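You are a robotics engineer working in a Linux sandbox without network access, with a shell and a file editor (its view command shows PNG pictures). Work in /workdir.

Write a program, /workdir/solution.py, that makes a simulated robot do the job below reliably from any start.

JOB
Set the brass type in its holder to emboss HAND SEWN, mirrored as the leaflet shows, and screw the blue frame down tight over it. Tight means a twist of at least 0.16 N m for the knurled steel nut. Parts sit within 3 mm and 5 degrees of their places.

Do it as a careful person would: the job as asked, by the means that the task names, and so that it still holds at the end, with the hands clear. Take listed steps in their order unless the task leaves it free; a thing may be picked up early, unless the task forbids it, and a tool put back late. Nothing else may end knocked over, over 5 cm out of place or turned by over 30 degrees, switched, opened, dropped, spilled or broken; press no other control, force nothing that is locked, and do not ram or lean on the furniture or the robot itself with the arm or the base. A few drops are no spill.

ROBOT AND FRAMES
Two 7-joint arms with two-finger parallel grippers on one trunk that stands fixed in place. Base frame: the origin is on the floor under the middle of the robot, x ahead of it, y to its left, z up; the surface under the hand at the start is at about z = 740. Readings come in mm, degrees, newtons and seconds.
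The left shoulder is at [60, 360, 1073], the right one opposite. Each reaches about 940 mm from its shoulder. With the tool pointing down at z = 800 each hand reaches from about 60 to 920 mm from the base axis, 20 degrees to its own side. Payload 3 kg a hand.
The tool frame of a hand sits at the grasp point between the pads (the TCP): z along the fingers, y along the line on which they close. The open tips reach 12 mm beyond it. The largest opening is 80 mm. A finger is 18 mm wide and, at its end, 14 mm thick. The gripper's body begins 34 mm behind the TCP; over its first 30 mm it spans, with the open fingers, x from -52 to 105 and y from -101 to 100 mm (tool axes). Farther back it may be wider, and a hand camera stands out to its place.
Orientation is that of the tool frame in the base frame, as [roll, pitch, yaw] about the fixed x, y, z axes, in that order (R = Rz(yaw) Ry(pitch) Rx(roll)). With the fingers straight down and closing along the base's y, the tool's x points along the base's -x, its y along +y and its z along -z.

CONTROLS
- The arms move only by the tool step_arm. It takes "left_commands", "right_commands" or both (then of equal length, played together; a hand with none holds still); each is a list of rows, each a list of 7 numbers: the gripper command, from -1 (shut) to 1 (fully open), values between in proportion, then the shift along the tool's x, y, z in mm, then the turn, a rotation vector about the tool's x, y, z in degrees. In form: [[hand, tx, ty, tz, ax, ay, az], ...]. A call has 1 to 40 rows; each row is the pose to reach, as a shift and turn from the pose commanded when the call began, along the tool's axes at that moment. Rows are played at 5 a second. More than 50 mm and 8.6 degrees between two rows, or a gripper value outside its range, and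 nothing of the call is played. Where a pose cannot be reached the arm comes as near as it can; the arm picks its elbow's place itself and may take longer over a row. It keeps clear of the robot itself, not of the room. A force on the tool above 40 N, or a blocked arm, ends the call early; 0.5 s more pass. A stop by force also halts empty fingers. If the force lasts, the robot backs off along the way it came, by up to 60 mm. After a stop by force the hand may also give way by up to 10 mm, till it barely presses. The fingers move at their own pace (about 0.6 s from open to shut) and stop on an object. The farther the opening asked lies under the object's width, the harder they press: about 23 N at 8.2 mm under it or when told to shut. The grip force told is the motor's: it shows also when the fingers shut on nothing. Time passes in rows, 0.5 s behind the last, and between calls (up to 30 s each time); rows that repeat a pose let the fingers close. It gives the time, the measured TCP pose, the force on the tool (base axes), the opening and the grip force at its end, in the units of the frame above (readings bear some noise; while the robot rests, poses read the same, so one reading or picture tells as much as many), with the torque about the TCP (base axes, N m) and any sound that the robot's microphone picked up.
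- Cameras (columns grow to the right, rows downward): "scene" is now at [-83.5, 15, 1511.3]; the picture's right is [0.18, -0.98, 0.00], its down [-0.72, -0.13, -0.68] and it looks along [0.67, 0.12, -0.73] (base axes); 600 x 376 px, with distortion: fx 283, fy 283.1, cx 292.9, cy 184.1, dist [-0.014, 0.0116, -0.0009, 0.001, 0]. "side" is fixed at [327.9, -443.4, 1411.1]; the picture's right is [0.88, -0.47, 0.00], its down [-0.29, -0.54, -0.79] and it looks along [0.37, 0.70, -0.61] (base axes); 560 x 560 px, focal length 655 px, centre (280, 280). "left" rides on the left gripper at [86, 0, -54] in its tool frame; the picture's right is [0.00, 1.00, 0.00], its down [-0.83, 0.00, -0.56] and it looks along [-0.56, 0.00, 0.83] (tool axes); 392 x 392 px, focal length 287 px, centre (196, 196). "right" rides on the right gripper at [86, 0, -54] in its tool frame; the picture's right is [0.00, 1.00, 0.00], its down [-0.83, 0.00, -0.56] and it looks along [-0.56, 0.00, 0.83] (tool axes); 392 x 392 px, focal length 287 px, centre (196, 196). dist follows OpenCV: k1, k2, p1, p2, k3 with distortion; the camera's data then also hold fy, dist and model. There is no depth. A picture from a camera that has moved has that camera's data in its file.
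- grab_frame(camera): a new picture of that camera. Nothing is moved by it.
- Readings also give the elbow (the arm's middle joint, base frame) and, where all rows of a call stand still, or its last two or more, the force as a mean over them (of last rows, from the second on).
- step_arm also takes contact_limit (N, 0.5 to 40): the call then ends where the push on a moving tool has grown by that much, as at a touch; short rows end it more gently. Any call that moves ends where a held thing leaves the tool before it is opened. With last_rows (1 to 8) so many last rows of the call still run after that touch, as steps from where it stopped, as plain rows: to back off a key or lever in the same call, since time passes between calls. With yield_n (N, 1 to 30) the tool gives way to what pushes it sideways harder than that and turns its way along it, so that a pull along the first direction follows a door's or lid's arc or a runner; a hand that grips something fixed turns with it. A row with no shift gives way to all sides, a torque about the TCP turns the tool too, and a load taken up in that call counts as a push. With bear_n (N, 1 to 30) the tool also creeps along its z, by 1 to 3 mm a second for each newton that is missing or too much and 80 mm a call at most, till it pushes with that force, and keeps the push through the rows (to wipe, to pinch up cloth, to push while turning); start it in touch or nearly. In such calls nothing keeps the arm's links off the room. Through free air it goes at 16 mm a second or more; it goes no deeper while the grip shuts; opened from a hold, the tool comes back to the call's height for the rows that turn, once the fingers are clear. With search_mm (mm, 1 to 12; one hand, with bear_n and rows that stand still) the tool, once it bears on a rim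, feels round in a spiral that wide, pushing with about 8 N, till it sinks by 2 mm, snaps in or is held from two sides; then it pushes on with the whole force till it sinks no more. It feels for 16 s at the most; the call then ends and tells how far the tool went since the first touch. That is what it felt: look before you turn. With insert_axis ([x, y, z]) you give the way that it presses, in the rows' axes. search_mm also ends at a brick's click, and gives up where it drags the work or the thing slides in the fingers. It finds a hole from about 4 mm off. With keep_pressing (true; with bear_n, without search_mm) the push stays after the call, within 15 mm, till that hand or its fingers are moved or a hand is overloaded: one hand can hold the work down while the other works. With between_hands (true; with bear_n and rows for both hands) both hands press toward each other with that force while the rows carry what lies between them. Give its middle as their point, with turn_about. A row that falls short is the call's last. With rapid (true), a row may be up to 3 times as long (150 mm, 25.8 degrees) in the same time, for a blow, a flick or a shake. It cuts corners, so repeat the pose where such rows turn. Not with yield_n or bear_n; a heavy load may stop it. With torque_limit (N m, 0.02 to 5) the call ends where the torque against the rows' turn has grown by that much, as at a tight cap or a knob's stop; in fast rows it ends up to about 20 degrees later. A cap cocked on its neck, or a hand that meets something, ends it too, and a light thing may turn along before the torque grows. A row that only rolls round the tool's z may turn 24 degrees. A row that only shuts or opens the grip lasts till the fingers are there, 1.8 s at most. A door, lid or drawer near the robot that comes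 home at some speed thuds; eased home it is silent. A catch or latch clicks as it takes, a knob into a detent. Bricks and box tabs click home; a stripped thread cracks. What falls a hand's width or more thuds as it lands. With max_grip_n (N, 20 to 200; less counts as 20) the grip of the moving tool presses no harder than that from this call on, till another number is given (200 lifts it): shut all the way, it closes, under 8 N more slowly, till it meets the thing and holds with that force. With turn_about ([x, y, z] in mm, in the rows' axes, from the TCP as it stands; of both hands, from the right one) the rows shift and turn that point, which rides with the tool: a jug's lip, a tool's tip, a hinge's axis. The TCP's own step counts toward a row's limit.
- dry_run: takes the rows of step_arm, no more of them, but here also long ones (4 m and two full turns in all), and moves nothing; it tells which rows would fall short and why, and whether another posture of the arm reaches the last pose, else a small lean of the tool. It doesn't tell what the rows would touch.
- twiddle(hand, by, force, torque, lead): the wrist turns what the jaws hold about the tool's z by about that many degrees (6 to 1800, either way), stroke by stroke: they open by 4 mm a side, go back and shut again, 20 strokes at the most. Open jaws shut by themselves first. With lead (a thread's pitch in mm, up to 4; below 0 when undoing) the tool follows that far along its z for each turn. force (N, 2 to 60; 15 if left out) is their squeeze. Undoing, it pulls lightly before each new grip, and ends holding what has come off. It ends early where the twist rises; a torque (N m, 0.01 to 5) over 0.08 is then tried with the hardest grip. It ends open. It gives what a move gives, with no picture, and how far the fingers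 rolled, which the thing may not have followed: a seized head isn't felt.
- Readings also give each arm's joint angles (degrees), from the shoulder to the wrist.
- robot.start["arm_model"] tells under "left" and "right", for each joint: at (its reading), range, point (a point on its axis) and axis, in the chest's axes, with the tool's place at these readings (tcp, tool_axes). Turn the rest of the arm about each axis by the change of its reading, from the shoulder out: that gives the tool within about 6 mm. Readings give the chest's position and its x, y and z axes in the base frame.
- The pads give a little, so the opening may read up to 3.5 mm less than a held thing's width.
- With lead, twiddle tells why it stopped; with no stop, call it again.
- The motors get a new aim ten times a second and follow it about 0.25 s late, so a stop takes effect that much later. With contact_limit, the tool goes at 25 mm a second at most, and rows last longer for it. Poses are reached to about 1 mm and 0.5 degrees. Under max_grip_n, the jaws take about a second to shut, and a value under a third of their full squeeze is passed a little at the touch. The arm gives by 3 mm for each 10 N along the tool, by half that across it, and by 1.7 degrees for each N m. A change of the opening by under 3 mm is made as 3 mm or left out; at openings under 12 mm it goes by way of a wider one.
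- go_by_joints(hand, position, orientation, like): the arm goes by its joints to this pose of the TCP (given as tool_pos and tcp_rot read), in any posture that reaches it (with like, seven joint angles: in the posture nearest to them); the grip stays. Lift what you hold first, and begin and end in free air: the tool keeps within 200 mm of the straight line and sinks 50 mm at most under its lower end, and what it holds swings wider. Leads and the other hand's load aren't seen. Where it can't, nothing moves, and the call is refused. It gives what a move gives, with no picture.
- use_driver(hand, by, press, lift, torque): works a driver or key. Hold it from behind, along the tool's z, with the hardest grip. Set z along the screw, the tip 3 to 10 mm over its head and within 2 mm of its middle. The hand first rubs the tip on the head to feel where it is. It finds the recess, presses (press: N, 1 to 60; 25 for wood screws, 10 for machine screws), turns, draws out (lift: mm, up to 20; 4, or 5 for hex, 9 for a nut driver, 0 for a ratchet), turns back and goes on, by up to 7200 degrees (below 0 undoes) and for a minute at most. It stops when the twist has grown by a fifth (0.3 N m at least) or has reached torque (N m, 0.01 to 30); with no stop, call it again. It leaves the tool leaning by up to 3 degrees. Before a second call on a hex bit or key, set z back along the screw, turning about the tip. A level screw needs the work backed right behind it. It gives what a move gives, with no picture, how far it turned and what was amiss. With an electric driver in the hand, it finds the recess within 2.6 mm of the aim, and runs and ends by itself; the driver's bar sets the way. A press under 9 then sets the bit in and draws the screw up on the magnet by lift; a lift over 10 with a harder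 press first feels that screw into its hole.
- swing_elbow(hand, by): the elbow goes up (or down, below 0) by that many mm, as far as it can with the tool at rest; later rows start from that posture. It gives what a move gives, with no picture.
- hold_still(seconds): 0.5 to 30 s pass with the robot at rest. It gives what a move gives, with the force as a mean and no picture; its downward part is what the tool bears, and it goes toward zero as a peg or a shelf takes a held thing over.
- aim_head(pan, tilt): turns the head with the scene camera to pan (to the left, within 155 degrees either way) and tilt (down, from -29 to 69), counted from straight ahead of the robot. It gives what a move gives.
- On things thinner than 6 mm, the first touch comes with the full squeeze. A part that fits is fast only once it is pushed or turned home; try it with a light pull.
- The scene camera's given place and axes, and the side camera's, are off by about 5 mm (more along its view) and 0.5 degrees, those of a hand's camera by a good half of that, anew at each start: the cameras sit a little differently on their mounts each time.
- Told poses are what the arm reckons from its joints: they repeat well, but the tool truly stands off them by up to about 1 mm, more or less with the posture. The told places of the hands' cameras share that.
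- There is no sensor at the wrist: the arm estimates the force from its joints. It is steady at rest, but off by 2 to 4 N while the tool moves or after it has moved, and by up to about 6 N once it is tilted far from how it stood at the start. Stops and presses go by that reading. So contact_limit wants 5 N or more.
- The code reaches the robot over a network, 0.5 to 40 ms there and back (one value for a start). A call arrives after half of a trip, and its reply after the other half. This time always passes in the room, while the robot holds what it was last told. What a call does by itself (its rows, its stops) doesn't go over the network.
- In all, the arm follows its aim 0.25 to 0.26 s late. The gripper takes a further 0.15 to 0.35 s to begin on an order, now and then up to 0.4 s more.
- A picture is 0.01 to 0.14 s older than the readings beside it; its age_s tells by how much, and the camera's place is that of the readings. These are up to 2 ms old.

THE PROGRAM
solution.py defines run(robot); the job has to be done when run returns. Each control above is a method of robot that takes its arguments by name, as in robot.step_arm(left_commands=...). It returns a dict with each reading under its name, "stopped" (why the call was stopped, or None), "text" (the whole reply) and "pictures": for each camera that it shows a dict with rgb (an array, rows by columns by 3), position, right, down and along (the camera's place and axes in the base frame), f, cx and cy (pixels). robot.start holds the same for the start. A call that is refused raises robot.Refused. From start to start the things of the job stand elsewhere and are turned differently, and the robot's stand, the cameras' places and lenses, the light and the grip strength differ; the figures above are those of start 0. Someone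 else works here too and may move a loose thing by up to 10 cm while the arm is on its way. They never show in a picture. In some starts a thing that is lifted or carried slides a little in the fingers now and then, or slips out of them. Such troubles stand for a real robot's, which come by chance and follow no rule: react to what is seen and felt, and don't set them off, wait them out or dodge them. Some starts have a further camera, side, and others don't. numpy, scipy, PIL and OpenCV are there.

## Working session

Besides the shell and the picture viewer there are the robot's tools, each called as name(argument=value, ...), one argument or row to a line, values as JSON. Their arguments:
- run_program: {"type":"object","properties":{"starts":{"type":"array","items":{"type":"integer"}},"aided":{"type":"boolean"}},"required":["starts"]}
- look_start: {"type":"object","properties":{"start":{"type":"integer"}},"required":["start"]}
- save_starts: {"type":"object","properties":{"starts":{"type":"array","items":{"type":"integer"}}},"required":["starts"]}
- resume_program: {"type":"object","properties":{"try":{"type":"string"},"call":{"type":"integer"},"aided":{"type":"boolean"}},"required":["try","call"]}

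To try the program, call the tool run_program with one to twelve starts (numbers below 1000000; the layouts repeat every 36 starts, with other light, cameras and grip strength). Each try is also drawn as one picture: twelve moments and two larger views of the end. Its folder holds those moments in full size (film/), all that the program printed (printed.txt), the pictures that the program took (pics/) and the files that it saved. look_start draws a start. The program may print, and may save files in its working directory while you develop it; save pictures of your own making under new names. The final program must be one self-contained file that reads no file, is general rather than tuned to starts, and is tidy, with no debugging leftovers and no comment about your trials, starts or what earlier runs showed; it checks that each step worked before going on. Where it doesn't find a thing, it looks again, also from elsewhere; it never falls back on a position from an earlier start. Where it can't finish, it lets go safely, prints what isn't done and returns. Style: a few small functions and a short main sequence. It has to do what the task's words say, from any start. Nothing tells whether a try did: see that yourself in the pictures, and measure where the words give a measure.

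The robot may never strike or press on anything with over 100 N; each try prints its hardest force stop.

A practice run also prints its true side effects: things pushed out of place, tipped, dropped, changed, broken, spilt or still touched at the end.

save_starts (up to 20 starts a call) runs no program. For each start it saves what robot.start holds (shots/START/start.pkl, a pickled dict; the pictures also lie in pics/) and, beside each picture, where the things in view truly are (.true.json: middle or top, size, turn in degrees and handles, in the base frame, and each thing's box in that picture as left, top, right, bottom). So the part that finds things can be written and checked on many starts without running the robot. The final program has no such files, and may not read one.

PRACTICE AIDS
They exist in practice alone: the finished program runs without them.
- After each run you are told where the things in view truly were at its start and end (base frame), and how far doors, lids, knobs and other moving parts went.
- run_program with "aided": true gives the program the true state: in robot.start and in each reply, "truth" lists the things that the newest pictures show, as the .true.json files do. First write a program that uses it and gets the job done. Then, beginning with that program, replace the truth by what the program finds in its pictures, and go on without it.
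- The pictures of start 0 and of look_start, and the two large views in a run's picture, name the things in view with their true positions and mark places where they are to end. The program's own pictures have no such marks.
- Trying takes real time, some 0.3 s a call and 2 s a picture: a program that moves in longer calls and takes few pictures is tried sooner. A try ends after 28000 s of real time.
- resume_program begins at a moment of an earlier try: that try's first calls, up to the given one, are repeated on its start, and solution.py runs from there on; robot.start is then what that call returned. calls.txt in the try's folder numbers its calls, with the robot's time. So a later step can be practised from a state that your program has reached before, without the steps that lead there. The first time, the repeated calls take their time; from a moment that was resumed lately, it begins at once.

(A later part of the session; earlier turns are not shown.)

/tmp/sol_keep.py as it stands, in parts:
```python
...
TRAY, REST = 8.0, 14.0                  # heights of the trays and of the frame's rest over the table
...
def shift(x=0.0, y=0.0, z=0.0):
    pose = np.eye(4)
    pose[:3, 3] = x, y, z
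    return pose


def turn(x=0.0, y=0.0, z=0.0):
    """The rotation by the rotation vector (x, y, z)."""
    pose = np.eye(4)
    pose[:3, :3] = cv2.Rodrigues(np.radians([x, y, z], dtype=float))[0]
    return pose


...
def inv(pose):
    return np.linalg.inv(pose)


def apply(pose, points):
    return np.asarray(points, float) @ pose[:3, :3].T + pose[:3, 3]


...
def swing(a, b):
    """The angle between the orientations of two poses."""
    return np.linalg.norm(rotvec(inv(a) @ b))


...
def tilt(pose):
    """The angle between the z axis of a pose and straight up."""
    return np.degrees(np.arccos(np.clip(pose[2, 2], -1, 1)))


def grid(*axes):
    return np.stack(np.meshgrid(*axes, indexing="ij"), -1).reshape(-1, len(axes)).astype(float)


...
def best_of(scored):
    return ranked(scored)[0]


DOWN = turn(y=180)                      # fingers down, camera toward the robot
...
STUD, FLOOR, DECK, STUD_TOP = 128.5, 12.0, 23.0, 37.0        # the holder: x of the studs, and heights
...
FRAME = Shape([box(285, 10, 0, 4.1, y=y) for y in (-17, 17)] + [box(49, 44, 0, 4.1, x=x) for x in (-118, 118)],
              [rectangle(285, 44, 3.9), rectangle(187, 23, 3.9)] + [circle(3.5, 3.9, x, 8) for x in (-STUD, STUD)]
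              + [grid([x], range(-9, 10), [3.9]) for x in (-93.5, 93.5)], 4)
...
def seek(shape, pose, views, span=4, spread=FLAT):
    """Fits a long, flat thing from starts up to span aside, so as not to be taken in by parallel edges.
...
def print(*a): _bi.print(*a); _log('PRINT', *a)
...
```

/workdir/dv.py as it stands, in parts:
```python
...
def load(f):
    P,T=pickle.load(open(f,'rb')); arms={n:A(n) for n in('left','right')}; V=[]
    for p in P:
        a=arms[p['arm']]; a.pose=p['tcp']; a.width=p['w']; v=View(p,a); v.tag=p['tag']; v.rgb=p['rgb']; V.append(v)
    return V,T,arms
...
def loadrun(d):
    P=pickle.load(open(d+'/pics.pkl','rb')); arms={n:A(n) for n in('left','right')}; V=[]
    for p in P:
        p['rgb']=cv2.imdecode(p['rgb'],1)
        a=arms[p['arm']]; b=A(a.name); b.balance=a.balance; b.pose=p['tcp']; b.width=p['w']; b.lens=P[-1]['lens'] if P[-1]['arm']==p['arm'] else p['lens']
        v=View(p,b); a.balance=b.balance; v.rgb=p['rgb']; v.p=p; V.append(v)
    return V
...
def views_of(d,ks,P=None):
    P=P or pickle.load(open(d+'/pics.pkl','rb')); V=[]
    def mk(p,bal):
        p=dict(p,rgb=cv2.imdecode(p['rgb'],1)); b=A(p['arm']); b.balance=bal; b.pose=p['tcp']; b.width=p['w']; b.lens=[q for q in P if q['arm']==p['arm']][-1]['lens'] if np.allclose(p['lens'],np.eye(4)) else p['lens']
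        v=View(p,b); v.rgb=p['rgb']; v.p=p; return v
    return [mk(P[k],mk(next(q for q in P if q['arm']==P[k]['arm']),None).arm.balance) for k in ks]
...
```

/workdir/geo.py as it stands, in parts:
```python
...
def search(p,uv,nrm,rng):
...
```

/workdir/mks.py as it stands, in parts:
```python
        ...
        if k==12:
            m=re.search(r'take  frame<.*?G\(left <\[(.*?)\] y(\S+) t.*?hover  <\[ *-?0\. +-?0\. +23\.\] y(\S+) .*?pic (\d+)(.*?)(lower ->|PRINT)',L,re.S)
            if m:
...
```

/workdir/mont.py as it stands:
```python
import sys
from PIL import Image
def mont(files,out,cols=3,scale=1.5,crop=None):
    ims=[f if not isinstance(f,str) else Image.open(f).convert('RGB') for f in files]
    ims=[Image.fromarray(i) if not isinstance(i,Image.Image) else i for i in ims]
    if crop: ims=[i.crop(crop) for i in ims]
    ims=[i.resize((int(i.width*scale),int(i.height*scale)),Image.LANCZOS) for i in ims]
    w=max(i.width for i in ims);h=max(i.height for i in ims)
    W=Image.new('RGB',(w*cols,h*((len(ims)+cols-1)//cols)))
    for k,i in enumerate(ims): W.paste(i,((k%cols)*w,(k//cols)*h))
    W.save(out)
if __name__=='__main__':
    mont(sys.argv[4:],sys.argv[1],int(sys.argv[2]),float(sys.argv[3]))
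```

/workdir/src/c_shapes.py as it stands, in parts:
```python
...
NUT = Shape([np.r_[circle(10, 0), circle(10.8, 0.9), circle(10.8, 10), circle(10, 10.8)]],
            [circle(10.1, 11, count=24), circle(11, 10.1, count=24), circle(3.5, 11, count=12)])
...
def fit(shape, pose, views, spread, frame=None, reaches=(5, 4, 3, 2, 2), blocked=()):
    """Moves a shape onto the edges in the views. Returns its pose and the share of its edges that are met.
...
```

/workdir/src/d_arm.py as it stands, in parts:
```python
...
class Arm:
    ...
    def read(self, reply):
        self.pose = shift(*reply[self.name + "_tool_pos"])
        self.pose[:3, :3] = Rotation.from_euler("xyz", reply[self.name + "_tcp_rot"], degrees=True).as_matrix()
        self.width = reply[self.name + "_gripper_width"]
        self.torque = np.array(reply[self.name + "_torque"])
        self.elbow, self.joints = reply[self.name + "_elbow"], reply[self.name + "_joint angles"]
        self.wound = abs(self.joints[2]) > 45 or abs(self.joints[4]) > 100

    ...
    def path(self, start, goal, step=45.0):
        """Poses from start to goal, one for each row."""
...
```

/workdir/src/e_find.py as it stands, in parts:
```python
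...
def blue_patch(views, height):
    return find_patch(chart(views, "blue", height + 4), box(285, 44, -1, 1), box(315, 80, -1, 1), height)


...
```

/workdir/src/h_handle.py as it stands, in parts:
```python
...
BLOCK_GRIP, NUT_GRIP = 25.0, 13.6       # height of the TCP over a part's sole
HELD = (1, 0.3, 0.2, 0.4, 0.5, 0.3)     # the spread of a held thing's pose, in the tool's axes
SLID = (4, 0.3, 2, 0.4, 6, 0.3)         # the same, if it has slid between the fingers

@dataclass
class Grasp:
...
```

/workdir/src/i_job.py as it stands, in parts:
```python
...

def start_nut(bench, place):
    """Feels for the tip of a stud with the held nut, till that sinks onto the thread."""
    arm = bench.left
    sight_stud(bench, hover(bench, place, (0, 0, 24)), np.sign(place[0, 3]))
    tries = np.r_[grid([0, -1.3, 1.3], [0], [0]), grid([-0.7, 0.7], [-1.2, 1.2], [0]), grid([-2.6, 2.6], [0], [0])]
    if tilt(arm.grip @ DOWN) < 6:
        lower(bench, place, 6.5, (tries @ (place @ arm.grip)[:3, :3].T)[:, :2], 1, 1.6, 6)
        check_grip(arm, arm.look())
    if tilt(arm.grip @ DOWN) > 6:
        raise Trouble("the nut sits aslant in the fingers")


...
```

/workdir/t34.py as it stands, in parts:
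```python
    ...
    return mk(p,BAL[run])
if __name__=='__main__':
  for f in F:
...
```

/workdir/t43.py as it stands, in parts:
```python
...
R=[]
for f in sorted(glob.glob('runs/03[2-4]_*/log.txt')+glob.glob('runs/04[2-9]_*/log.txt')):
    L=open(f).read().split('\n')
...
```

View /workdir/v41.png

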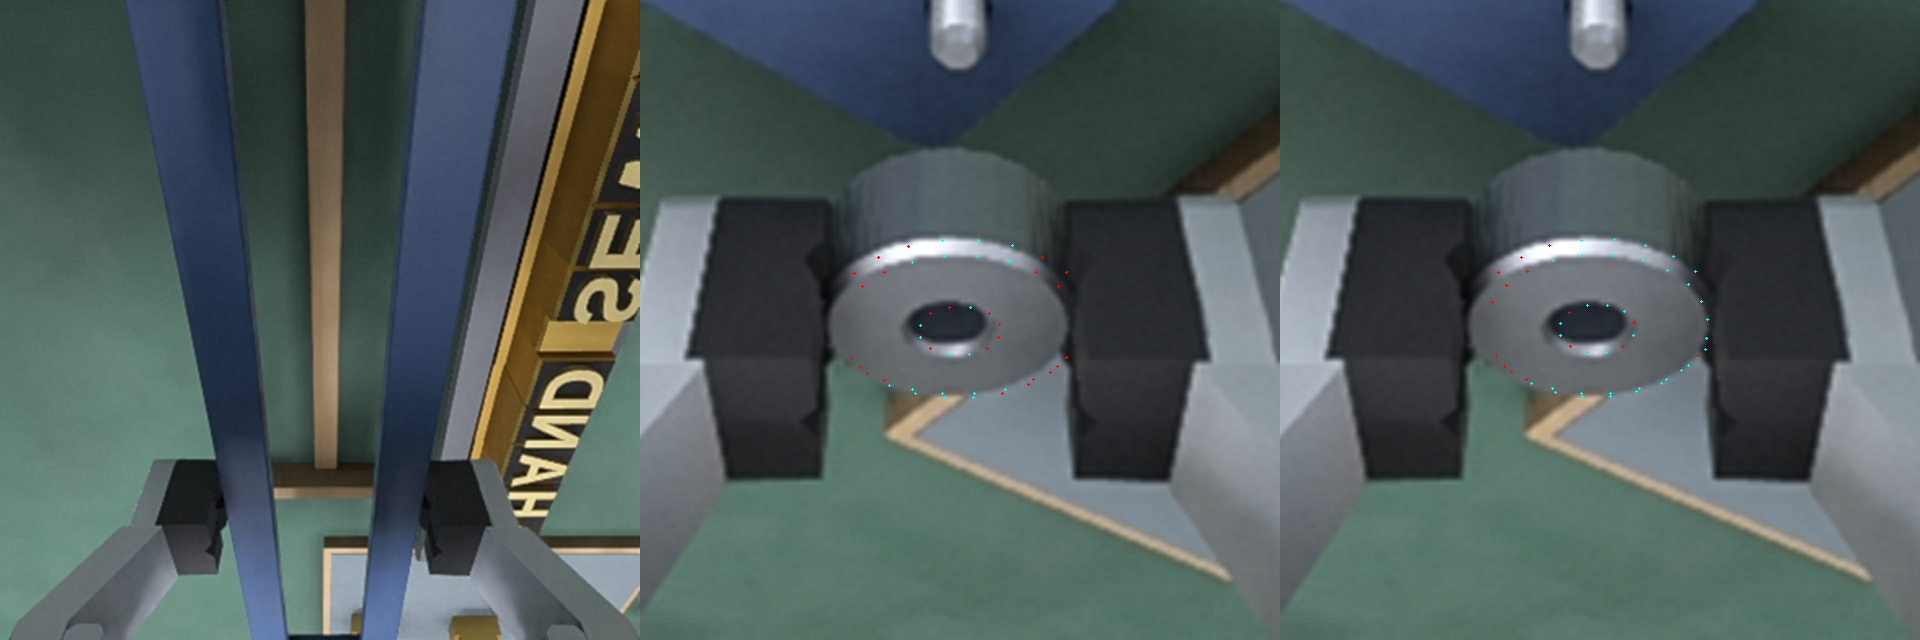

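```bash
cd /workdir && export OMP_NUM_THREADS=1 OPENBLAS_NUM_THREADS=1 && sed -n 148,185p src/c_shapes.py && nproc && cat > lat.py <<'E'
from dv import *
import re
from multiprocessing import Pool
exec(open('src/h_handle.py').read().split('@dataclass')[0])
def one(d):
    L=open(d+'/log.txt').read().split('\n'); ks=[]
    for i,l in enumerate(L):
        if 'start_nut' in l and '->' not in l:
            for m in L[i:i+12]:
                g=re.search(r' pic (\d+)',m)
                if g: ks.append(int(g.group(1))); break
    if not ks: return ''
    P=pickle.load(open(d+'/pics.pkl','rb')); out=d[-9:]
    grip=shift(z=NUT_GRIP)@turn(z=90)@DOWN
    for v in views_of(d,ks[:2],P):
        t=[t for t in v.p['truth'] if 'nut' in t['name'] and np.linalg.norm(t['centre']-v.tool[:3,3])<25]
        out+=' | true %s'%(np.round(apply(inv(v.tool),t[0]['centre']),0) if t else None)
        for sy in (0.3,1.0):
            R=[]
            for spread,doubt,x,z,lean in [(HELD,0,x,0,0) for x in (-1.5,0,1.5)]+[(SLID,.1,*s) for s in grid([-3,0,3],[0,4,8],[-20,0,20])]:
                spread=list(spread); spread[1]=sy
                start=v.tool@shift(x,0,z)@turn(y=lean)@inv(grip)
                pose,met=fit(NUT,start,[v],spread,v.tool,(8,6,4,3,2))
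                R.append((met-doubt-swing(v.tool,pose@grip)/200,met,doubt,apply(inv(v.tool)@pose,[0,0,5.5])))
            b=max(R,key=lambda r:r[0]); out+=' %s %.2f %s'%('S' if b[2] else 'H',b[1],np.round(b[3],1))
    return out
if __name__=='__main__':
    with Pool(4) as p:
        for o in p.imap(one,sorted(glob.glob('runs/049_*')+glob.glob('runs/042_*')+glob.glob('runs/034_*'))):
            if o: print(re.sub(r' +',' ',o))
E
python3 lat.py
```

```text
def calibrate(arms, thing, views):
    """Finds how the cameras truly sit on the hands, from a flat thing seen from several sides.

    The thing is first fitted to each view singly. Returns the share of its edges that are then met in all.
    """
    spread = np.r_[np.tile([4, 4, 4, 0.4, 0.4, 0.4], len(arms)), FLAT]
    so_far = np.zeros(len(spread))
    for arm in arms:
        arm.lens = np.eye(4)
    views = [view for view in views if len(find_edges(thing.shape, thing.pose, view, 3)[0]) > 60]
    for singly, reach in [(True, 3)] + [(False, reach) for reach in (4, 3, 2, 2, 2)]:
        found = []
        for view in views:
            seen = seek(thing.shape, thing.pose, [view], 16, (20, 20, 8, 0.4, 0.4, 1))[1] if singly else thing.pose
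            points, slopes, offsets, strengths = find_edges(thing.shape, seen, view, reach)
            offsets += np.sum(slopes * (points - apply(thing.pose @ inv(seen), points)), 1)
            rows = np.zeros((len(points), len(arms) + 1, 6))
            rows[:, arms.index(view.arm)] = -levers(points, slopes, view.camera)
            rows[:, -1] = levers(points, slopes, thing.pose)
            found.append((rows.reshape(len(points), len(spread)), offsets, strengths))
        step = solve(*map(np.concatenate, zip(*found)), spread, so_far, 3 if singly else reach / 4)
        so_far += step
        *lenses, move = [shift(*part[:3]) @ turn(*part[3:]) for part in step.reshape(-1, 6)]
        thing.pose = thing.pose @ move
        for arm, lens in zip(arms, lenses):
            arm.lens = arm.lens @ lens
    return fit(thing.shape, thing.pose, views, FLAT, reaches=[2])[1]


1
_start264 | true [-0. -0. 9.] H 0.46 [ 0.9 -0.4 8.2] H 0.62 [ 1.1 -1. 8.1] | true [-0. 1. 8.] H 0.46 [-0.2 -0.4 8.1] H 0.55 [ 0.1 -0.7 8. ]
_start265 | true [-2. -0. 9.] H 0.57 [-1.2 0.3 8. ] H 0.63 [-1.3 0.5 8.1] | true [-1. -0. 8.] H 0.59 [-0.3 0.2 8.1] H 0.64 [-0.3 0.4 8.1]
_start266 | true [-1. -1. 9.] H 0.61 [ 0.8 -0.1 8.1] H 0.62 [ 0.8 -0.2 8.1] | true [-0. -1. 9.] H 0.63 [ 2.1 -0.2 8.1] H 0.67 [ 2.1 -0.5 8.1]
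_start267 | true [-2. -0. 7.] H 0.64 [-1.8 0.1 8.1] H 0.64 [-1.8 0.1 8.1] | true [-1. -0. 8.] H 0.58 [-0.4 0.2 8.1] H 0.62 [-0.4 0.4 8.1]
_start268 | true [-2. -0. 8.] H 0.55 [-0.8 0.2 8.1] H 0.59 [-0.5 0.5 8.1] | true [-1. 1. 8.] H 0.58 [-0.3 0.3 8.1] H 0.63 [-0.3 0.6 8.1]
_start269 | true [-1. 0. 9.] H 0.63 [-1.1 -0. 8.1] H 0.63 [-1.1 -0. 8.1] | true [-1. 0. 8.] H 0.64 [-1. 0.1 8. ] H 0.65 [-1.1 0.1 8.1]
_start270 | true [-0. 0. 9.] H 0.52 [ 1.5 -0.2 8.1] H 0.55 [ 1.4 -0.3 8.2] | true [ 0. -0. 8.] H 0.56 [ 1.5 -0.4 8.1] H 0.64 [ 1.5 -0.7 8.1]
_start271 | true [-0. -0. 8.] H 0.67 [2. 0.1 8.1] H 0.68 [1.8 0.2 8.2] | true [-1. 0. 9.] H 0.66 [ 2.1 -0.1 8.1] H 0.64 [ 2.1 -0.2 8.1]
_start272 | true [1. 1. 8.] H 0.65 [-0.2 -0. 8.1] H 0.65 [-0.2 -0.1 8.1] | true [0. 1. 8.] H 0.47 [ 0.1 -0.2 8.1] H 0.53 [ 0.2 -0.8 8.1]
_start274 | true [0. 1. 8.] H 0.65 [ 1. -0.1 8. ] H 0.65 [ 0.8 -0.1 8.1] | true [-1. 0. 8.] H 0.63 [ 0.6 -0.1 8.1] H 0.64 [ 0.8 -0.2 8. ]
_start275 | true [0. 0. 9.] H 0.56 [ 2.2 -0.3 8.2] H 0.65 [ 2.4 -0.6 8.1] | true [-1. 0. 9.] H 0.54 [ 1.1 -0.3 8.1] H 0.62 [ 1. -0.9 8.1]
_start276 | true [-1. -0. 8.] H 0.65 [-1.3 0.2 8. ] H 0.66 [-1.3 0.3 8. ] | true [-2. -0. 8.] H 0.57 [-1.3 0.3 8.1] H 0.62 [-1.1 0.6 8. ]
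_start277 | true [-0. 0. 9.] H 0.52 [1.1 0.2 8.1] H 0.60 [1.1 0.6 8.1] | true [ 1. -0. 9.] H 0.58 [1.8 0. 8.1] H 0.58 [1.8 0. 8.1]
_start278 | true [ 0. -0. 8.] H 0.49 [ 1.1 -0.3 8.2] H 0.60 [ 1.3 -0.8 8.1] | true [-0. 1. 9.] H 0.53 [ 0.7 -0.3 8.1] H 0.60 [ 0.8 -0.7 8.1]
_start279 | true [-1. 0. 8.] H 0.54 [-0.2 -0.2 8.1] H 0.61 [-0.1 -0.5 8.1] | true [-2. 0. 8.] H 0.63 [-1. -0.2 8. ] H 0.65 [-1.1 -0.3 8.1]
_start280 | true [-0. 0. 9.] H 0.57 [1.1 0.1 8.1] H 0.58 [1.1 0.2 8.1] | true [-1. 1. 8.] H 0.63 [0.4 0.2 8. ] H 0.65 [0.2 0.2 8.1]
_start282 | true [-1. 0. 8.] H 0.58 [-0.4 0.2 8.1] H 0.60 [-0.4 0.3 8.1] | true [-1. 1. 9.] H 0.60 [0.7 0. 8. ] H 0.60 [0.5 0. 8.1]
_start283 | true [-1. 0. 8.] H 0.68 [1.5 0.2 8.1] H 0.74 [1.1 0.4 8.3] | true [-1. -0. 9.] H 0.67 [1.3 0. 8.1] H 0.67 [ 1.3 -0. 8.1]
_start284 | true [-2. 0. 9.] H 0.63 [-0.4 -0.1 8.2] H 0.63 [-0.4 -0.3 8.2] | true None H 0.02 [0.1 0. 8.1] H 0.03 [-2.7 -2.1 8. ]
_start285 | true [-1. -0. 7.] H 0.56 [-1.6 0.2 8.1] H 0.55 [-1.5 0.4 8. ] | true [-1. 0. 9.] H 0.67 [-0.2 0.2 8.1] H 0.68 [-0.2 0.3 8.1]
_start286 | true [-1. 0. 9.] H 0.59 [ 0.2 -0.2 8.1] H 0.61 [ 0.2 -0.4 8.1] | true [-2. 0. 8.] H 0.59 [-0.3 -0.2 8. ] H 0.64 [-0.5 -0.6 8.1]
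_start287 | true [-1. 0. 9.] H 0.64 [1.1 0. 8.1] H 0.64 [1.1 0. 8.1]
_start288 | true [0. 0. 8.] H 0.40 [ 0.4 -0.3 8.1] H 0.56 [ 0.5 -0.8 8.1] | true None H 0.19 [0.1 0.1 8.1] H 0.19 [ 1.7 -0.3 8.1]
_start289 | true [-1. 0. 8.] S 0.67 [-1.4 -0.1 7.5] S 0.69 [-2.2 -0.1 8. ] | true [-2. 1. 9.] H 0.57 [-0.6 -0. 8. ] H 0.57 [-0.6 0. 8. ]
_start294 | true [0. 1. 9.] H 0.67 [-0. -0.2 8.1] H 0.65 [ 0. -0.3 8.1] | true [-1. 0. 9.] H 0.65 [-0.9 -0.2 8.1] H 0.67 [-0.8 -0.4 8.1]
_start297 | true [-1. -0. 9.] H 0.62 [ 0.4 -0.2 8.1] H 0.67 [ 0.3 -0.4 8.1] | true [-1. -0. 8.] H 0.58 [-0.7 0.1 8. ] H 0.59 [-0.9 0.2 8.1]
_start300 | true [-0. 1. 9.] S 0.56 [-5.5 -0.4 12.4] H 0.73 [ 1.1 -1.3 8.1] | true [-0. 1. 9.] S 0.53 [-5.7 -0.3 11.8] H 0.70 [ 0.2 -1.1 8.1]
_start302 | true [-0. -0. 9.] H 0.57 [ 1. -0.2 8.2] H 0.60 [ 1.4 -0.3 8.1] | true [-0. 1. 8.] H 0.57 [ 0.3 -0.3 8.1] H 0.61 [ 0.2 -0.5 8.2]
_start316 | true [ 0. -0. 9.] H 0.60 [ 2.3 -0.2 8.2] H 0.65 [ 2.2 -0.4 8.1] | true [0. 1. 8.] H 0.66 [ 0.6 -0.1 8.1] H 0.67 [ 0.6 -0.2 8.1]
_start317 | true [-1. -0. 8.] S 0.64 [-2.3 0.3 8. ] S 0.71 [-0.7 0.5 7.1] | true [-1. -0. 8.] S 0.66 [-1. 0.3 7.7] S 0.72 [-0. 0.5 7.1]
_start321 | true [ 0. -0. 8.] H 0.56 [1.8 0.1 8.1] H 0.59 [1.8 0.1 8.1] | true [-1. 0. 9.] H 0.62 [ 0.3 -0.1 8.2] H 0.62 [ 0.3 -0.1 8.2]
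_start353 | true [-0. -0. 9.] H 0.74 [1.3 0.1 8.1] H 0.74 [1.3 0.1 8.1] | true [-1. 1. 9.] H 0.63 [-0.1 0.1 8.1] H 0.63 [0.1 0.2 8. ]
_start389 | true [1. 0. 8.] H 0.62 [ 1.2 -0.4 8.1] H 0.72 [ 1.1 -0.7 8.1] | true [1. 0. 8.] H 0.62 [ 2.2 -0.4 8.1] H 0.72 [ 2.2 -0.7 8.1]
```

```bash
cd /workdir && export OMP_NUM_THREADS=1 OPENBLAS_NUM_THREADS=1 && cat > ff.py <<'E'
from dv import *
import re
def variant(views,rolls):
    level = [seek(FRAME, blue_patch(views, height), views) for height in (0, REST, DECK, STUD_TOP)]
    starts = [pose @ turn(x=roll) for _, pose in level for roll in rolls]
    loose = [fit(FRAME, pose, views, (5, 5, 5, 4, 4, 4), reaches=(8, 6, 4, 3, 2, 2))[::-1] for pose in starts]
    return best_of([(met + 0.1, pose) for met, pose in level] + loose)
for d in sorted(glob.glob('runs/0[2-4]*_start*')):
    if not os.path.exists(d+'/pics.pkl') or not os.path.exists(d+'/log.txt'): continue
    L=open(d+'/log.txt').read().split('\n'); S=[]
    for i,l in enumerate(L):
        if 'find_fallen_frame (' in l:
            ks=[int(g.group(1)) for m in L[max(0,i-8):i] if (g:=re.search(r' pic (\d+)',m))][-2:]
            if len(ks)==2: S.append(ks)
    if not S: continue
    P=pickle.load(open(d+'/pics.pkl','rb'))
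    S=S[:3]
    if d.endswith('293'): S=[[100,101],[105,106],[108,109]]
    for ks in S:
        V=views_of(d,ks,P); t=[t for v in V for t in v.p['truth'] if 'blue' in t['name']][:1]
        out=d[5:]+' %s true %s'%(ks,[(a['centre'],a['yaw'],a['tilt']) for a in t])
        for rolls in ((-15,0,15),(-35,-15,0,15,35)):
            t0=time.time(); met,pose=variant(V,rolls); out+=' | %.2f %s t%.0f'%(met,np.round(apply(pose,[0,0,2])),tilt(pose))
        print(out,'%.1fs'%(time.time()-t0))
E
python3 ff.py
```

```text
025_start232 [91, 92] true [([596.0, 161.0, 756.0], -95.0, 0)] | 1.00 [595. 161. 756.] t0 | 1.00 [595. 161. 756.] t0 3.4s
025_start235 [141, 142] true [([593.0, 149.0, 756.0], -91.0, 0)] | 0.98 [593. 148. 756.] t0 | 0.98 [593. 148. 756.] t0 3.3s
025_start238 [121, 122] true [([504.0, 101.0, 756.0], -88.0, 0)] | 0.97 [504. 102. 756.] t0 | 0.97 [504. 102. 756.] t0 3.4s
025_start239 [107, 108] true [([555.0, 206.0, 756.0], -99.0, 0)] | 0.93 [556. 209. 756.] t0 | 0.93 [556. 209. 756.] t0 3.4s
025_start240 [122, 123] true [([515.0, 151.0, 756.0], -83.0, 0)] | 0.98 [516. 151. 756.] t0 | 0.98 [516. 151. 756.] t0 3.4s
025_start242 [154, 155] true [([494.0, 88.0, 756.0], -91.0, 0)] | 0.98 [492.  88. 756.] t0 | 0.98 [492.  88. 756.] t0 3.5s
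032_start256 [136, 137] true [([618.0, 149.0, 756.0], -86.0, 0)] | 0.95 [617. 148. 756.] t0 | 0.95 [617. 148. 756.] t0 3.4s
032_start256 [138, 139] true [([618.0, 149.0, 756.0], -86.0, 0)] | 1.02 [616. 148. 756.] t0 | 1.02 [616. 148. 756.] t0 3.5s
032_start256 [140, 141] true [([618.0, 149.0, 756.0], -86.0, 0)] | 1.00 [617. 149. 756.] t0 | 1.00 [617. 149. 756.] t0 3.4s
034_start269 [100, 101] true [([593.0, 163.0, 757.0], -86.0, 0)] | 0.94 [593. 164. 756.] t0 | 0.94 [593. 164. 756.] t0 3.4s
037_start269 [0, 1] true [([726.0, 152.0, 765.0], -91.0, 0)] | 0.75 [727. 152. 765.] t0 | 0.75 [727. 152. 765.] t0 3.3s
037_start269 [3, 4] true [([726.0, 152.0, 765.0], -91.0, 0)] | 0.76 [726. 152. 765.] t0 | 0.76 [726. 152. 765.] t0 3.4s
042_start283 [95, 96] true [([525.0, 206.0, 756.0], -93.0, 0)] | 0.98 [525. 206. 756.] t0 | 0.98 [525. 206. 756.] t0 3.3s
049_start293 [100, 101] true [([600.0, 100.0, 779.0], -89.0, 39)] | 0.72 [598. 100. 779.] t30 | 0.72 [598. 100. 779.] t35 3.3s
049_start293 [105, 106] true [([562.0, 101.0, 754.0], -90.0, 33)] | 0.83 [561. 101. 753.] t27 | 0.92 [560. 101. 754.] t33 3.2s
049_start293 [108, 109] true [([556.0, 89.0, 742.0], -90.0, 0)] | 0.88 [555.  89. 742.] t0 | 0.88 [555.  89. 742.] t0 3.4s
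049_start300 [92, 93] true [([515.0, 137.0, 756.0], -90.0, 0)] | 1.03 [517. 136. 756.] t0 | 1.03 [517. 136. 756.] t0 3.4s
```

```bash
cd /workdir && export OMP_NUM_THREADS=1 OPENBLAS_NUM_THREADS=1 && cat src/a_base.py && python3 - <<'E'
import pickle
P=pickle.load(open('runs/049_start293/pics.pkl','rb'))
for k in (98,100,105,108,109): print(k,[(t['name'],t['centre'],t['yaw'],t['tilt']) for t in P[k]['truth'] if 'frame' in t['name'] or 'holder' in t['name'] or ' h ' in t['name']])
E
cat hooks.py | head -120; cat mkres.py; cat exp2.py
```

```text
"""Sets brass type to emboss HAND SEWN and screws the blue frame down over it.

Lengths are in mm, angles in degrees, and poses are 4 x 4 matrices in the robot's base frame.
The left hand assembles; the right hand fetches what the left one cannot reach.
"""
from collections import Counter
from contextlib import suppress
from dataclasses import dataclass
from itertools import cycle, islice, product

import cv2
import numpy as np
from scipy.spatial import ConvexHull
from scipy.spatial.transform import Rotation

# The blocks from left to right, with the holder's handle pointing away: the text mirrored, between two diamonds.
ROW = ("diamond", "N", "W", "E", "S", "blank", "D", "N", "A", "H", "diamond")
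PARTS = ROW + ("frame", "nut", "nut")
SYMMETRIC = ("diamond", "blank", "H", "N")
PITCH = 1.0                             # of the studs' thread
STROKE = 190.0                          # by which the wrist turns a nut at a time
TIGHT = 0.16                            # N m
TABLE = 740.0
TRAY, REST = 8.0, 14.0                  # heights of the trays and of the frame's rest over the table
TRAVEL = TABLE + 96                     # height of the TCP at which a load clears everything on the table


class Trouble(Exception):
    """A step did not work, and may be tried again."""


class Lost(Trouble):
    """A thing is not where it should be."""

    def __init__(self, thing, message):
        super().__init__(message)
        self.thing = thing


class Missing(Exception):
    """The job cannot go on."""


# ---------------------------------------------------------------- poses

def shift(x=0.0, y=0.0, z=0.0):
    pose = np.eye(4)
    pose[:3, 3] = x, y, z
    return pose


def turn(x=0.0, y=0.0, z=0.0):
    """The rotation by the rotation vector (x, y, z)."""
    pose = np.eye(4)
    pose[:3, :3] = cv2.Rodrigues(np.radians([x, y, z], dtype=float))[0]
    return pose


def at(position, pose):
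    """The orientation of pose, at another position."""
    pose = pose.copy()
    pose[:3, 3] = position
    return pose


def inv(pose):
    return np.linalg.inv(pose)


def apply(pose, points):
    return np.asarray(points, float) @ pose[:3, :3].T + pose[:3, 3]


def rotvec(pose):
    return Rotation.from_matrix(pose[:3, :3]).as_rotvec(degrees=True)


def unit(vectors):
    return vectors / (np.linalg.norm(vectors, axis=-1, keepdims=True) + 1e-12)


def gap(a, b):
    """The distance between the positions of two poses."""
    return np.linalg.norm(a[:3, 3] - b[:3, 3])


def apart(a, b):
    """The distance between two points, seen from above."""
    return np.linalg.norm((a - b)[:2])


def swing(a, b):
    """The angle between the orientations of two poses."""
    return np.linalg.norm(rotvec(inv(a) @ b))


def heading(vector):
    return np.degrees(np.arctan2(vector[1], vector[0]))


def wrap(angle):
    return (angle + 180) % 360 - 180


def tilt(pose):
    """The angle between the z axis of a pose and straight up."""
    return np.degrees(np.arccos(np.clip(pose[2, 2], -1, 1)))


def grid(*axes):
    return np.stack(np.meshgrid(*axes, indexing="ij"), -1).reshape(-1, len(axes)).astype(float)


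def ranked(scored):
    """Tuples that begin with a score, the highest first."""
    return sorted(scored, key=lambda item: -item[0])


def best_of(scored):
    return ranked(scored)[0]


DOWN = turn(y=180)                      # fingers down, camera toward the robot

98 [('type holder', [652.0, 100.0, 758.0], -90.0, 0), ('letter h type block', [605.0, 32.0, 768.0], 90.0, 0), ('blue clamp frame', [515.0, 100.0, 756.0], -90.0, 0), ('frame rest', [515.0, 100.0, 747.0], -90.0, 0)]
100 [('type holder', [652.0, 100.0, 758.0], -90.0, 0), ('letter h type block', [605.0, 32.0, 768.0], 90.0, 0), ('blue clamp frame', [600.0, 100.0, 779.0], -89.0, 39), ('frame rest', [515.0, 100.0, 747.0], -90.0, 0)]
105 [('type holder', [652.0, 100.0, 758.0], -90.0, 0), ('letter h type block', [605.0, 32.0, 768.0], 90.0, 0), ('blue clamp frame', [562.0, 101.0, 754.0], -90.0, 33)]
108 [('type holder', [653.0, 100.0, 758.0], -90.0, 0), ('letter h type block', [607.0, 31.0, 770.0], 90.0, 7), ('blue clamp frame', [556.0, 89.0, 742.0], -90.0, 0), ('frame rest', [506.0, 100.0, 747.0], -89.0, 0)]
109 [('type holder', [653.0, 100.0, 758.0], -90.0, 0), ('letter h type block', [607.0, 31.0, 770.0], 90.0, 7), ('blue clamp frame', [556.0, 89.0, 742.0], -90.0, 0)]


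# ======== development hooks
import pickle as _pk, time as _time, traceback as _tb, builtins as _bi
np.set_printoptions(precision=1, suppress=True, linewidth=200)
_LOG = open('log.txt', 'w'); _PICS = []; _S = dict(t=0, n=0, truth=[], depth=0)
def _log(*a): _bi.print('%6.1f #%d' % (_S['t'], _S['n']), ' ' * _S['depth'], *a, file=_LOG, flush=True)
def print(*a): _bi.print(*a); _log('PRINT', *a)
def _fmt(x):
    if isinstance(x, np.ndarray) and x.shape == (4, 4): return '<%s y%.1f t%.1f>' % (x[:3, 3] - [0, 0, TABLE * (x[2, 3] > 500)], heading(x[:, 0]), tilt(x))
    if isinstance(x, Thing): return x.name + _fmt(x.pose)
    if isinstance(x, Grasp): return 'G(%s %s o%.0f)' % (x.arm.name, _fmt(x.tool), x.opening)
    if isinstance(x, (Arm,)): return x.name
    if isinstance(x, (Bench, View, Shape)) or callable(x): return ''
    if isinstance(x, (list, tuple)): return '(' + ' '.join(_fmt(y) for y in x[:4]) + ')'
    if isinstance(x, float): return '%.2f' % x
    if isinstance(x, np.ndarray) and x.ndim > 1: return ''
    return str(x)
class _Robot:
    def __init__(s, r): s._r = r; s.start = r.start; s.Refused = r.Refused
    def __getattr__(s, k):
        def f(**kw):
            try: r = getattr(s._r, k)(**kw)
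            except s.Refused as e: _log('REFUSED', k, e); raise
            finally: _S['n'] += 1
            _S['t'] = r.get('time', _S['t']); _S['r'] = r if 'left_tool_pos' in r else _S.get('r')
            if k == 'grab_frame': _S['pic'] = r['pictures'][kw['camera']]; _S['truth'] = r.get('truth', [])
            if k == 'dry_run' and 'fall short' in r['text']: _log('dry:', r['text'].split('(')[-1][:110] if 0 else r['text'][r['text'].find('('):][:130].replace('\n', ' '))
            if k == 'go_by_joints': _log('UNWIND', kw['hand'], np.array(r[kw['hand'] + '_tool_pos']), np.round(r[kw['hand'] + '_joint angles']), r['stopped'])
            if k == 'step_arm':
                h = 'left' if 'left_commands' in kw else 'right'; o = {a: b for a, b in kw.items() if 'commands' not in a}
                _log('.', h[0], len(kw[h + '_commands']), o or '', np.array(r[h + '_tool_pos']), 'F', np.array(r[h + '_contact_force']), 'Tz', r[h + '_torque'][2], 'w', r[h + '_gripper_width'], r[h + '_grasp_force'], 'j', np.round(r[h + '_joint angles']).astype(int), (r['stopped'] or '')[:130], r.get('sound', ''))
            return r
        return f
def _wrap(name, result=True):
    f = globals()[name]
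    def g(*a, **k):
        _log(name, *[_fmt(x) for x in a]); _S['depth'] += 1
        try: r = f(*a, **k)
        finally: _S['depth'] -= 1
        if r is not None and result: _log(name, '->', _fmt(r))
        return r
    globals()[name] = g
for _n in 'survey inspect find_block find_nut look_over restage take set_down check_grip hover lower seated set_block set_frame screw_nut start_nut recover find_holder find_frame find_leaflet twist put_aside slide_out check_row find_holder_again find_fallen_frame'.split(): _wrap(_n)
_fit = fit
def fit(shape, pose, views, spread, *a, **k):
    r = _fit(shape, pose, views, spread, *a, **k)
    if len(views) == 1 and _PICS:
        near = [t for t in _S['truth'] if np.linalg.norm(np.array(t['centre']) - apply(r[0], shape.middle)) < 12]
        _log('  fit', _fmt(r[0]), 'met %.2f' % r[1], 'moved', (inv(pose) @ r[0])[:3, 3], rotvec(inv(pose) @ r[0]), [(t['name'][:8], t['centre'], t['yaw'], t['tilt']) for t in near])
        _PICS[-1]['fits'].append((shape.points, r[0]))
    return r
import zlib as _zl, base64 as _b64
_RESUME = None; _persist = next_step; _STEP = [-1]
def _shape_name(s):
    return next(k for k, v in {**BLOCKS, 'HOLDER': HOLDER, 'FRAME': FRAME, 'NUT': NUT, 'NUT_RIM': NUT_RIM, 'LEAFLET': LEAFLET}.items() if v is s)
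def _pack(x):
    if isinstance(x, Thing): return dict(_thing=(x.name, _shape_name(x.shape), x.pose))
    if isinstance(x, (list, tuple)): return type(x)(_pack(y) for y in x)
    return x
def _unpack(x):
    if isinstance(x, dict): n, s, p = x['_thing']; return Thing(n, BLOCKS.get(s) or globals()[s], p)
    if isinstance(x, (list, tuple)): return type(x)(_unpack(y) for y in x)
    return x
def next_step(bench):
    global _RESUME
    if _RESUME:
        st = _pk.loads(_zl.decompress(_b64.b64decode(_RESUME))); _RESUME = None; st['bench'].pop('needed', 0)
        _S['n'] = st['n']; vars(bench).update({a: _unpack(b) for a, b in st['bench'].items()})
        for arm, d in zip(bench.arms, st['arms']): vars(arm).update(d)
    k = len(bench.fitted) + (bench.holder is not None)
    st = dict(step=k, n=_S['n'], bench={a: _pack(b) for a, b in vars(bench).items() if a not in ('left', 'right', 'arms', 'outlooks')},
              arms=[{a: b for a, b in vars(arm).items() if a not in ('robot', 'load')} for arm in bench.arms])
    open('state%s.z' % (k if k > _STEP[0] else 'n%d' % _S['n']), 'wb').write(_zl.compress(_pk.dumps(st))); _STEP[0] = max(k, _STEP[0])
    return _persist(bench)
_look = Arm.look
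def _lk(self):
    v = _look(self); _PICS.append(dict(_S['pic'], tcp=self.pose, w=self.width, arm=self.name, lens=self.lens, truth=_S['truth'], fits=[], t=_S['t'], n=_S['n'])); _log('pic', len(_PICS) - 1, *[(t['centre'], t['yaw'], t['tilt']) for t in _S['truth'] if 'nut' in t['name'] and np.linalg.norm(np.array(t['centre']) - self.pose[:3, 3]) < 20]); return v
Arm.look = _lk
_run = run
def run(robot):
    t0 = _time.process_time()
    try: _run(_Robot(robot))
    except Exception: _log(_tb.format_exc()); _bi.print(_tb.format_exc()[-700:])
    _bi.print('t', _S['t'], 'calls', _S['n'], 'pics', len(_PICS), 'cpu', round(_time.process_time() - t0))
    for p in _PICS: p['rgb'] = cv2.imencode('.png', p['rgb'])[1]
    _pk.dump(_PICS, open('pics.pkl', 'wb'))
"""mkres.py STEPS RUN:STATE ... [extra.py]  (several resume states in one solution.py; stops after STEPS more parts)"""
import sys,base64,zlib,pickle,subprocess,glob
Z=[]
for a in [a for a in sys.argv[2:] if ':' in a]:
    r,s=a.split(':'); d=glob.glob(f'runs/{r[:3]}_start{r[3:]}')[0]; z=open(f'{d}/state{s}.z','rb').read(); Z.append(base64.b64encode(z))
    print(d[5:],'call',pickle.loads(zlib.decompress(z))['n'])
open('/tmp/res.py','w').write('''
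_ALL=%r
_run2=run
def run(robot):
    global _RESUME, PARTS
    def d(z):
        st=_pk.loads(_zl.decompress(_b64.b64decode(z))); return sum(np.linalg.norm(a['pose'][:3,3]-robot.start[a['name']+'_tool_pos']) for a in st['arms']), len(st['bench']['fitted'])
    _RESUME=min(_ALL,key=d); _S['stop']=d(_RESUME)[1]+%s
    _run2(robot)
_ns=next_step
def next_step(bench):
    if len(bench.fitted)>=_S['stop']: raise Missing('test over')
    _ns(bench)
'''%(Z,sys.argv[1]))
subprocess.run(['bash','build.sh','hooks.py','/tmp/res.py',*[a for a in sys.argv[2:] if ':' not in a]])


_hover = hover; _D = dict(n=0, rng=None, last=None)
def hover(bench, place, above):
    arm = bench.left
    rng = _D['rng'] = _D['rng'] or np.random.default_rng(int(bench.holder.pose[0, 3] * 100))
    name = arm.load.name
    if _D['n'] < 7 and _D['last'] != _STEP[0] and rng.random() < {'nut': 0.9, 'frame': 0.6}.get(name, 0.15):
        _D['n'] += 1; _D['last'] = _STEP[0]
        goal = bench.holder.pose @ shift(*above) @ place @ arm.grip
        base = bench.frame.pose if bench.frame is not None and rng.random() < 0.35 else bench.holder.pose
        point = apply(base, [rng.uniform(-130, 130), rng.uniform(-25, 25), 0]); point[2] = TRAVEL
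        if name == 'frame':
            point = arm.pose[:3, 3] + rng.uniform(0.1, 0.9) * (goal[:3, 3] - arm.pose[:3, 3]); point[2] = TRAVEL
        way = unit((point - arm.pose[:3, 3]) * [1, 1, 0])
        if bench.can_visit(arm, [at(point - 40 * way, goal), at(point + 20 * way, goal)]):
            bench.travel(arm, at(point - 40 * way, goal))
            _log('INJECT', name, point, apply(inv(bench.holder.pose), point))
            arm.opening = arm.width + 10
            arm.move(at(point + 20 * way, goal), 15)
            arm.set_fingers(SHUT)
    return _hover(bench, place, above)
```

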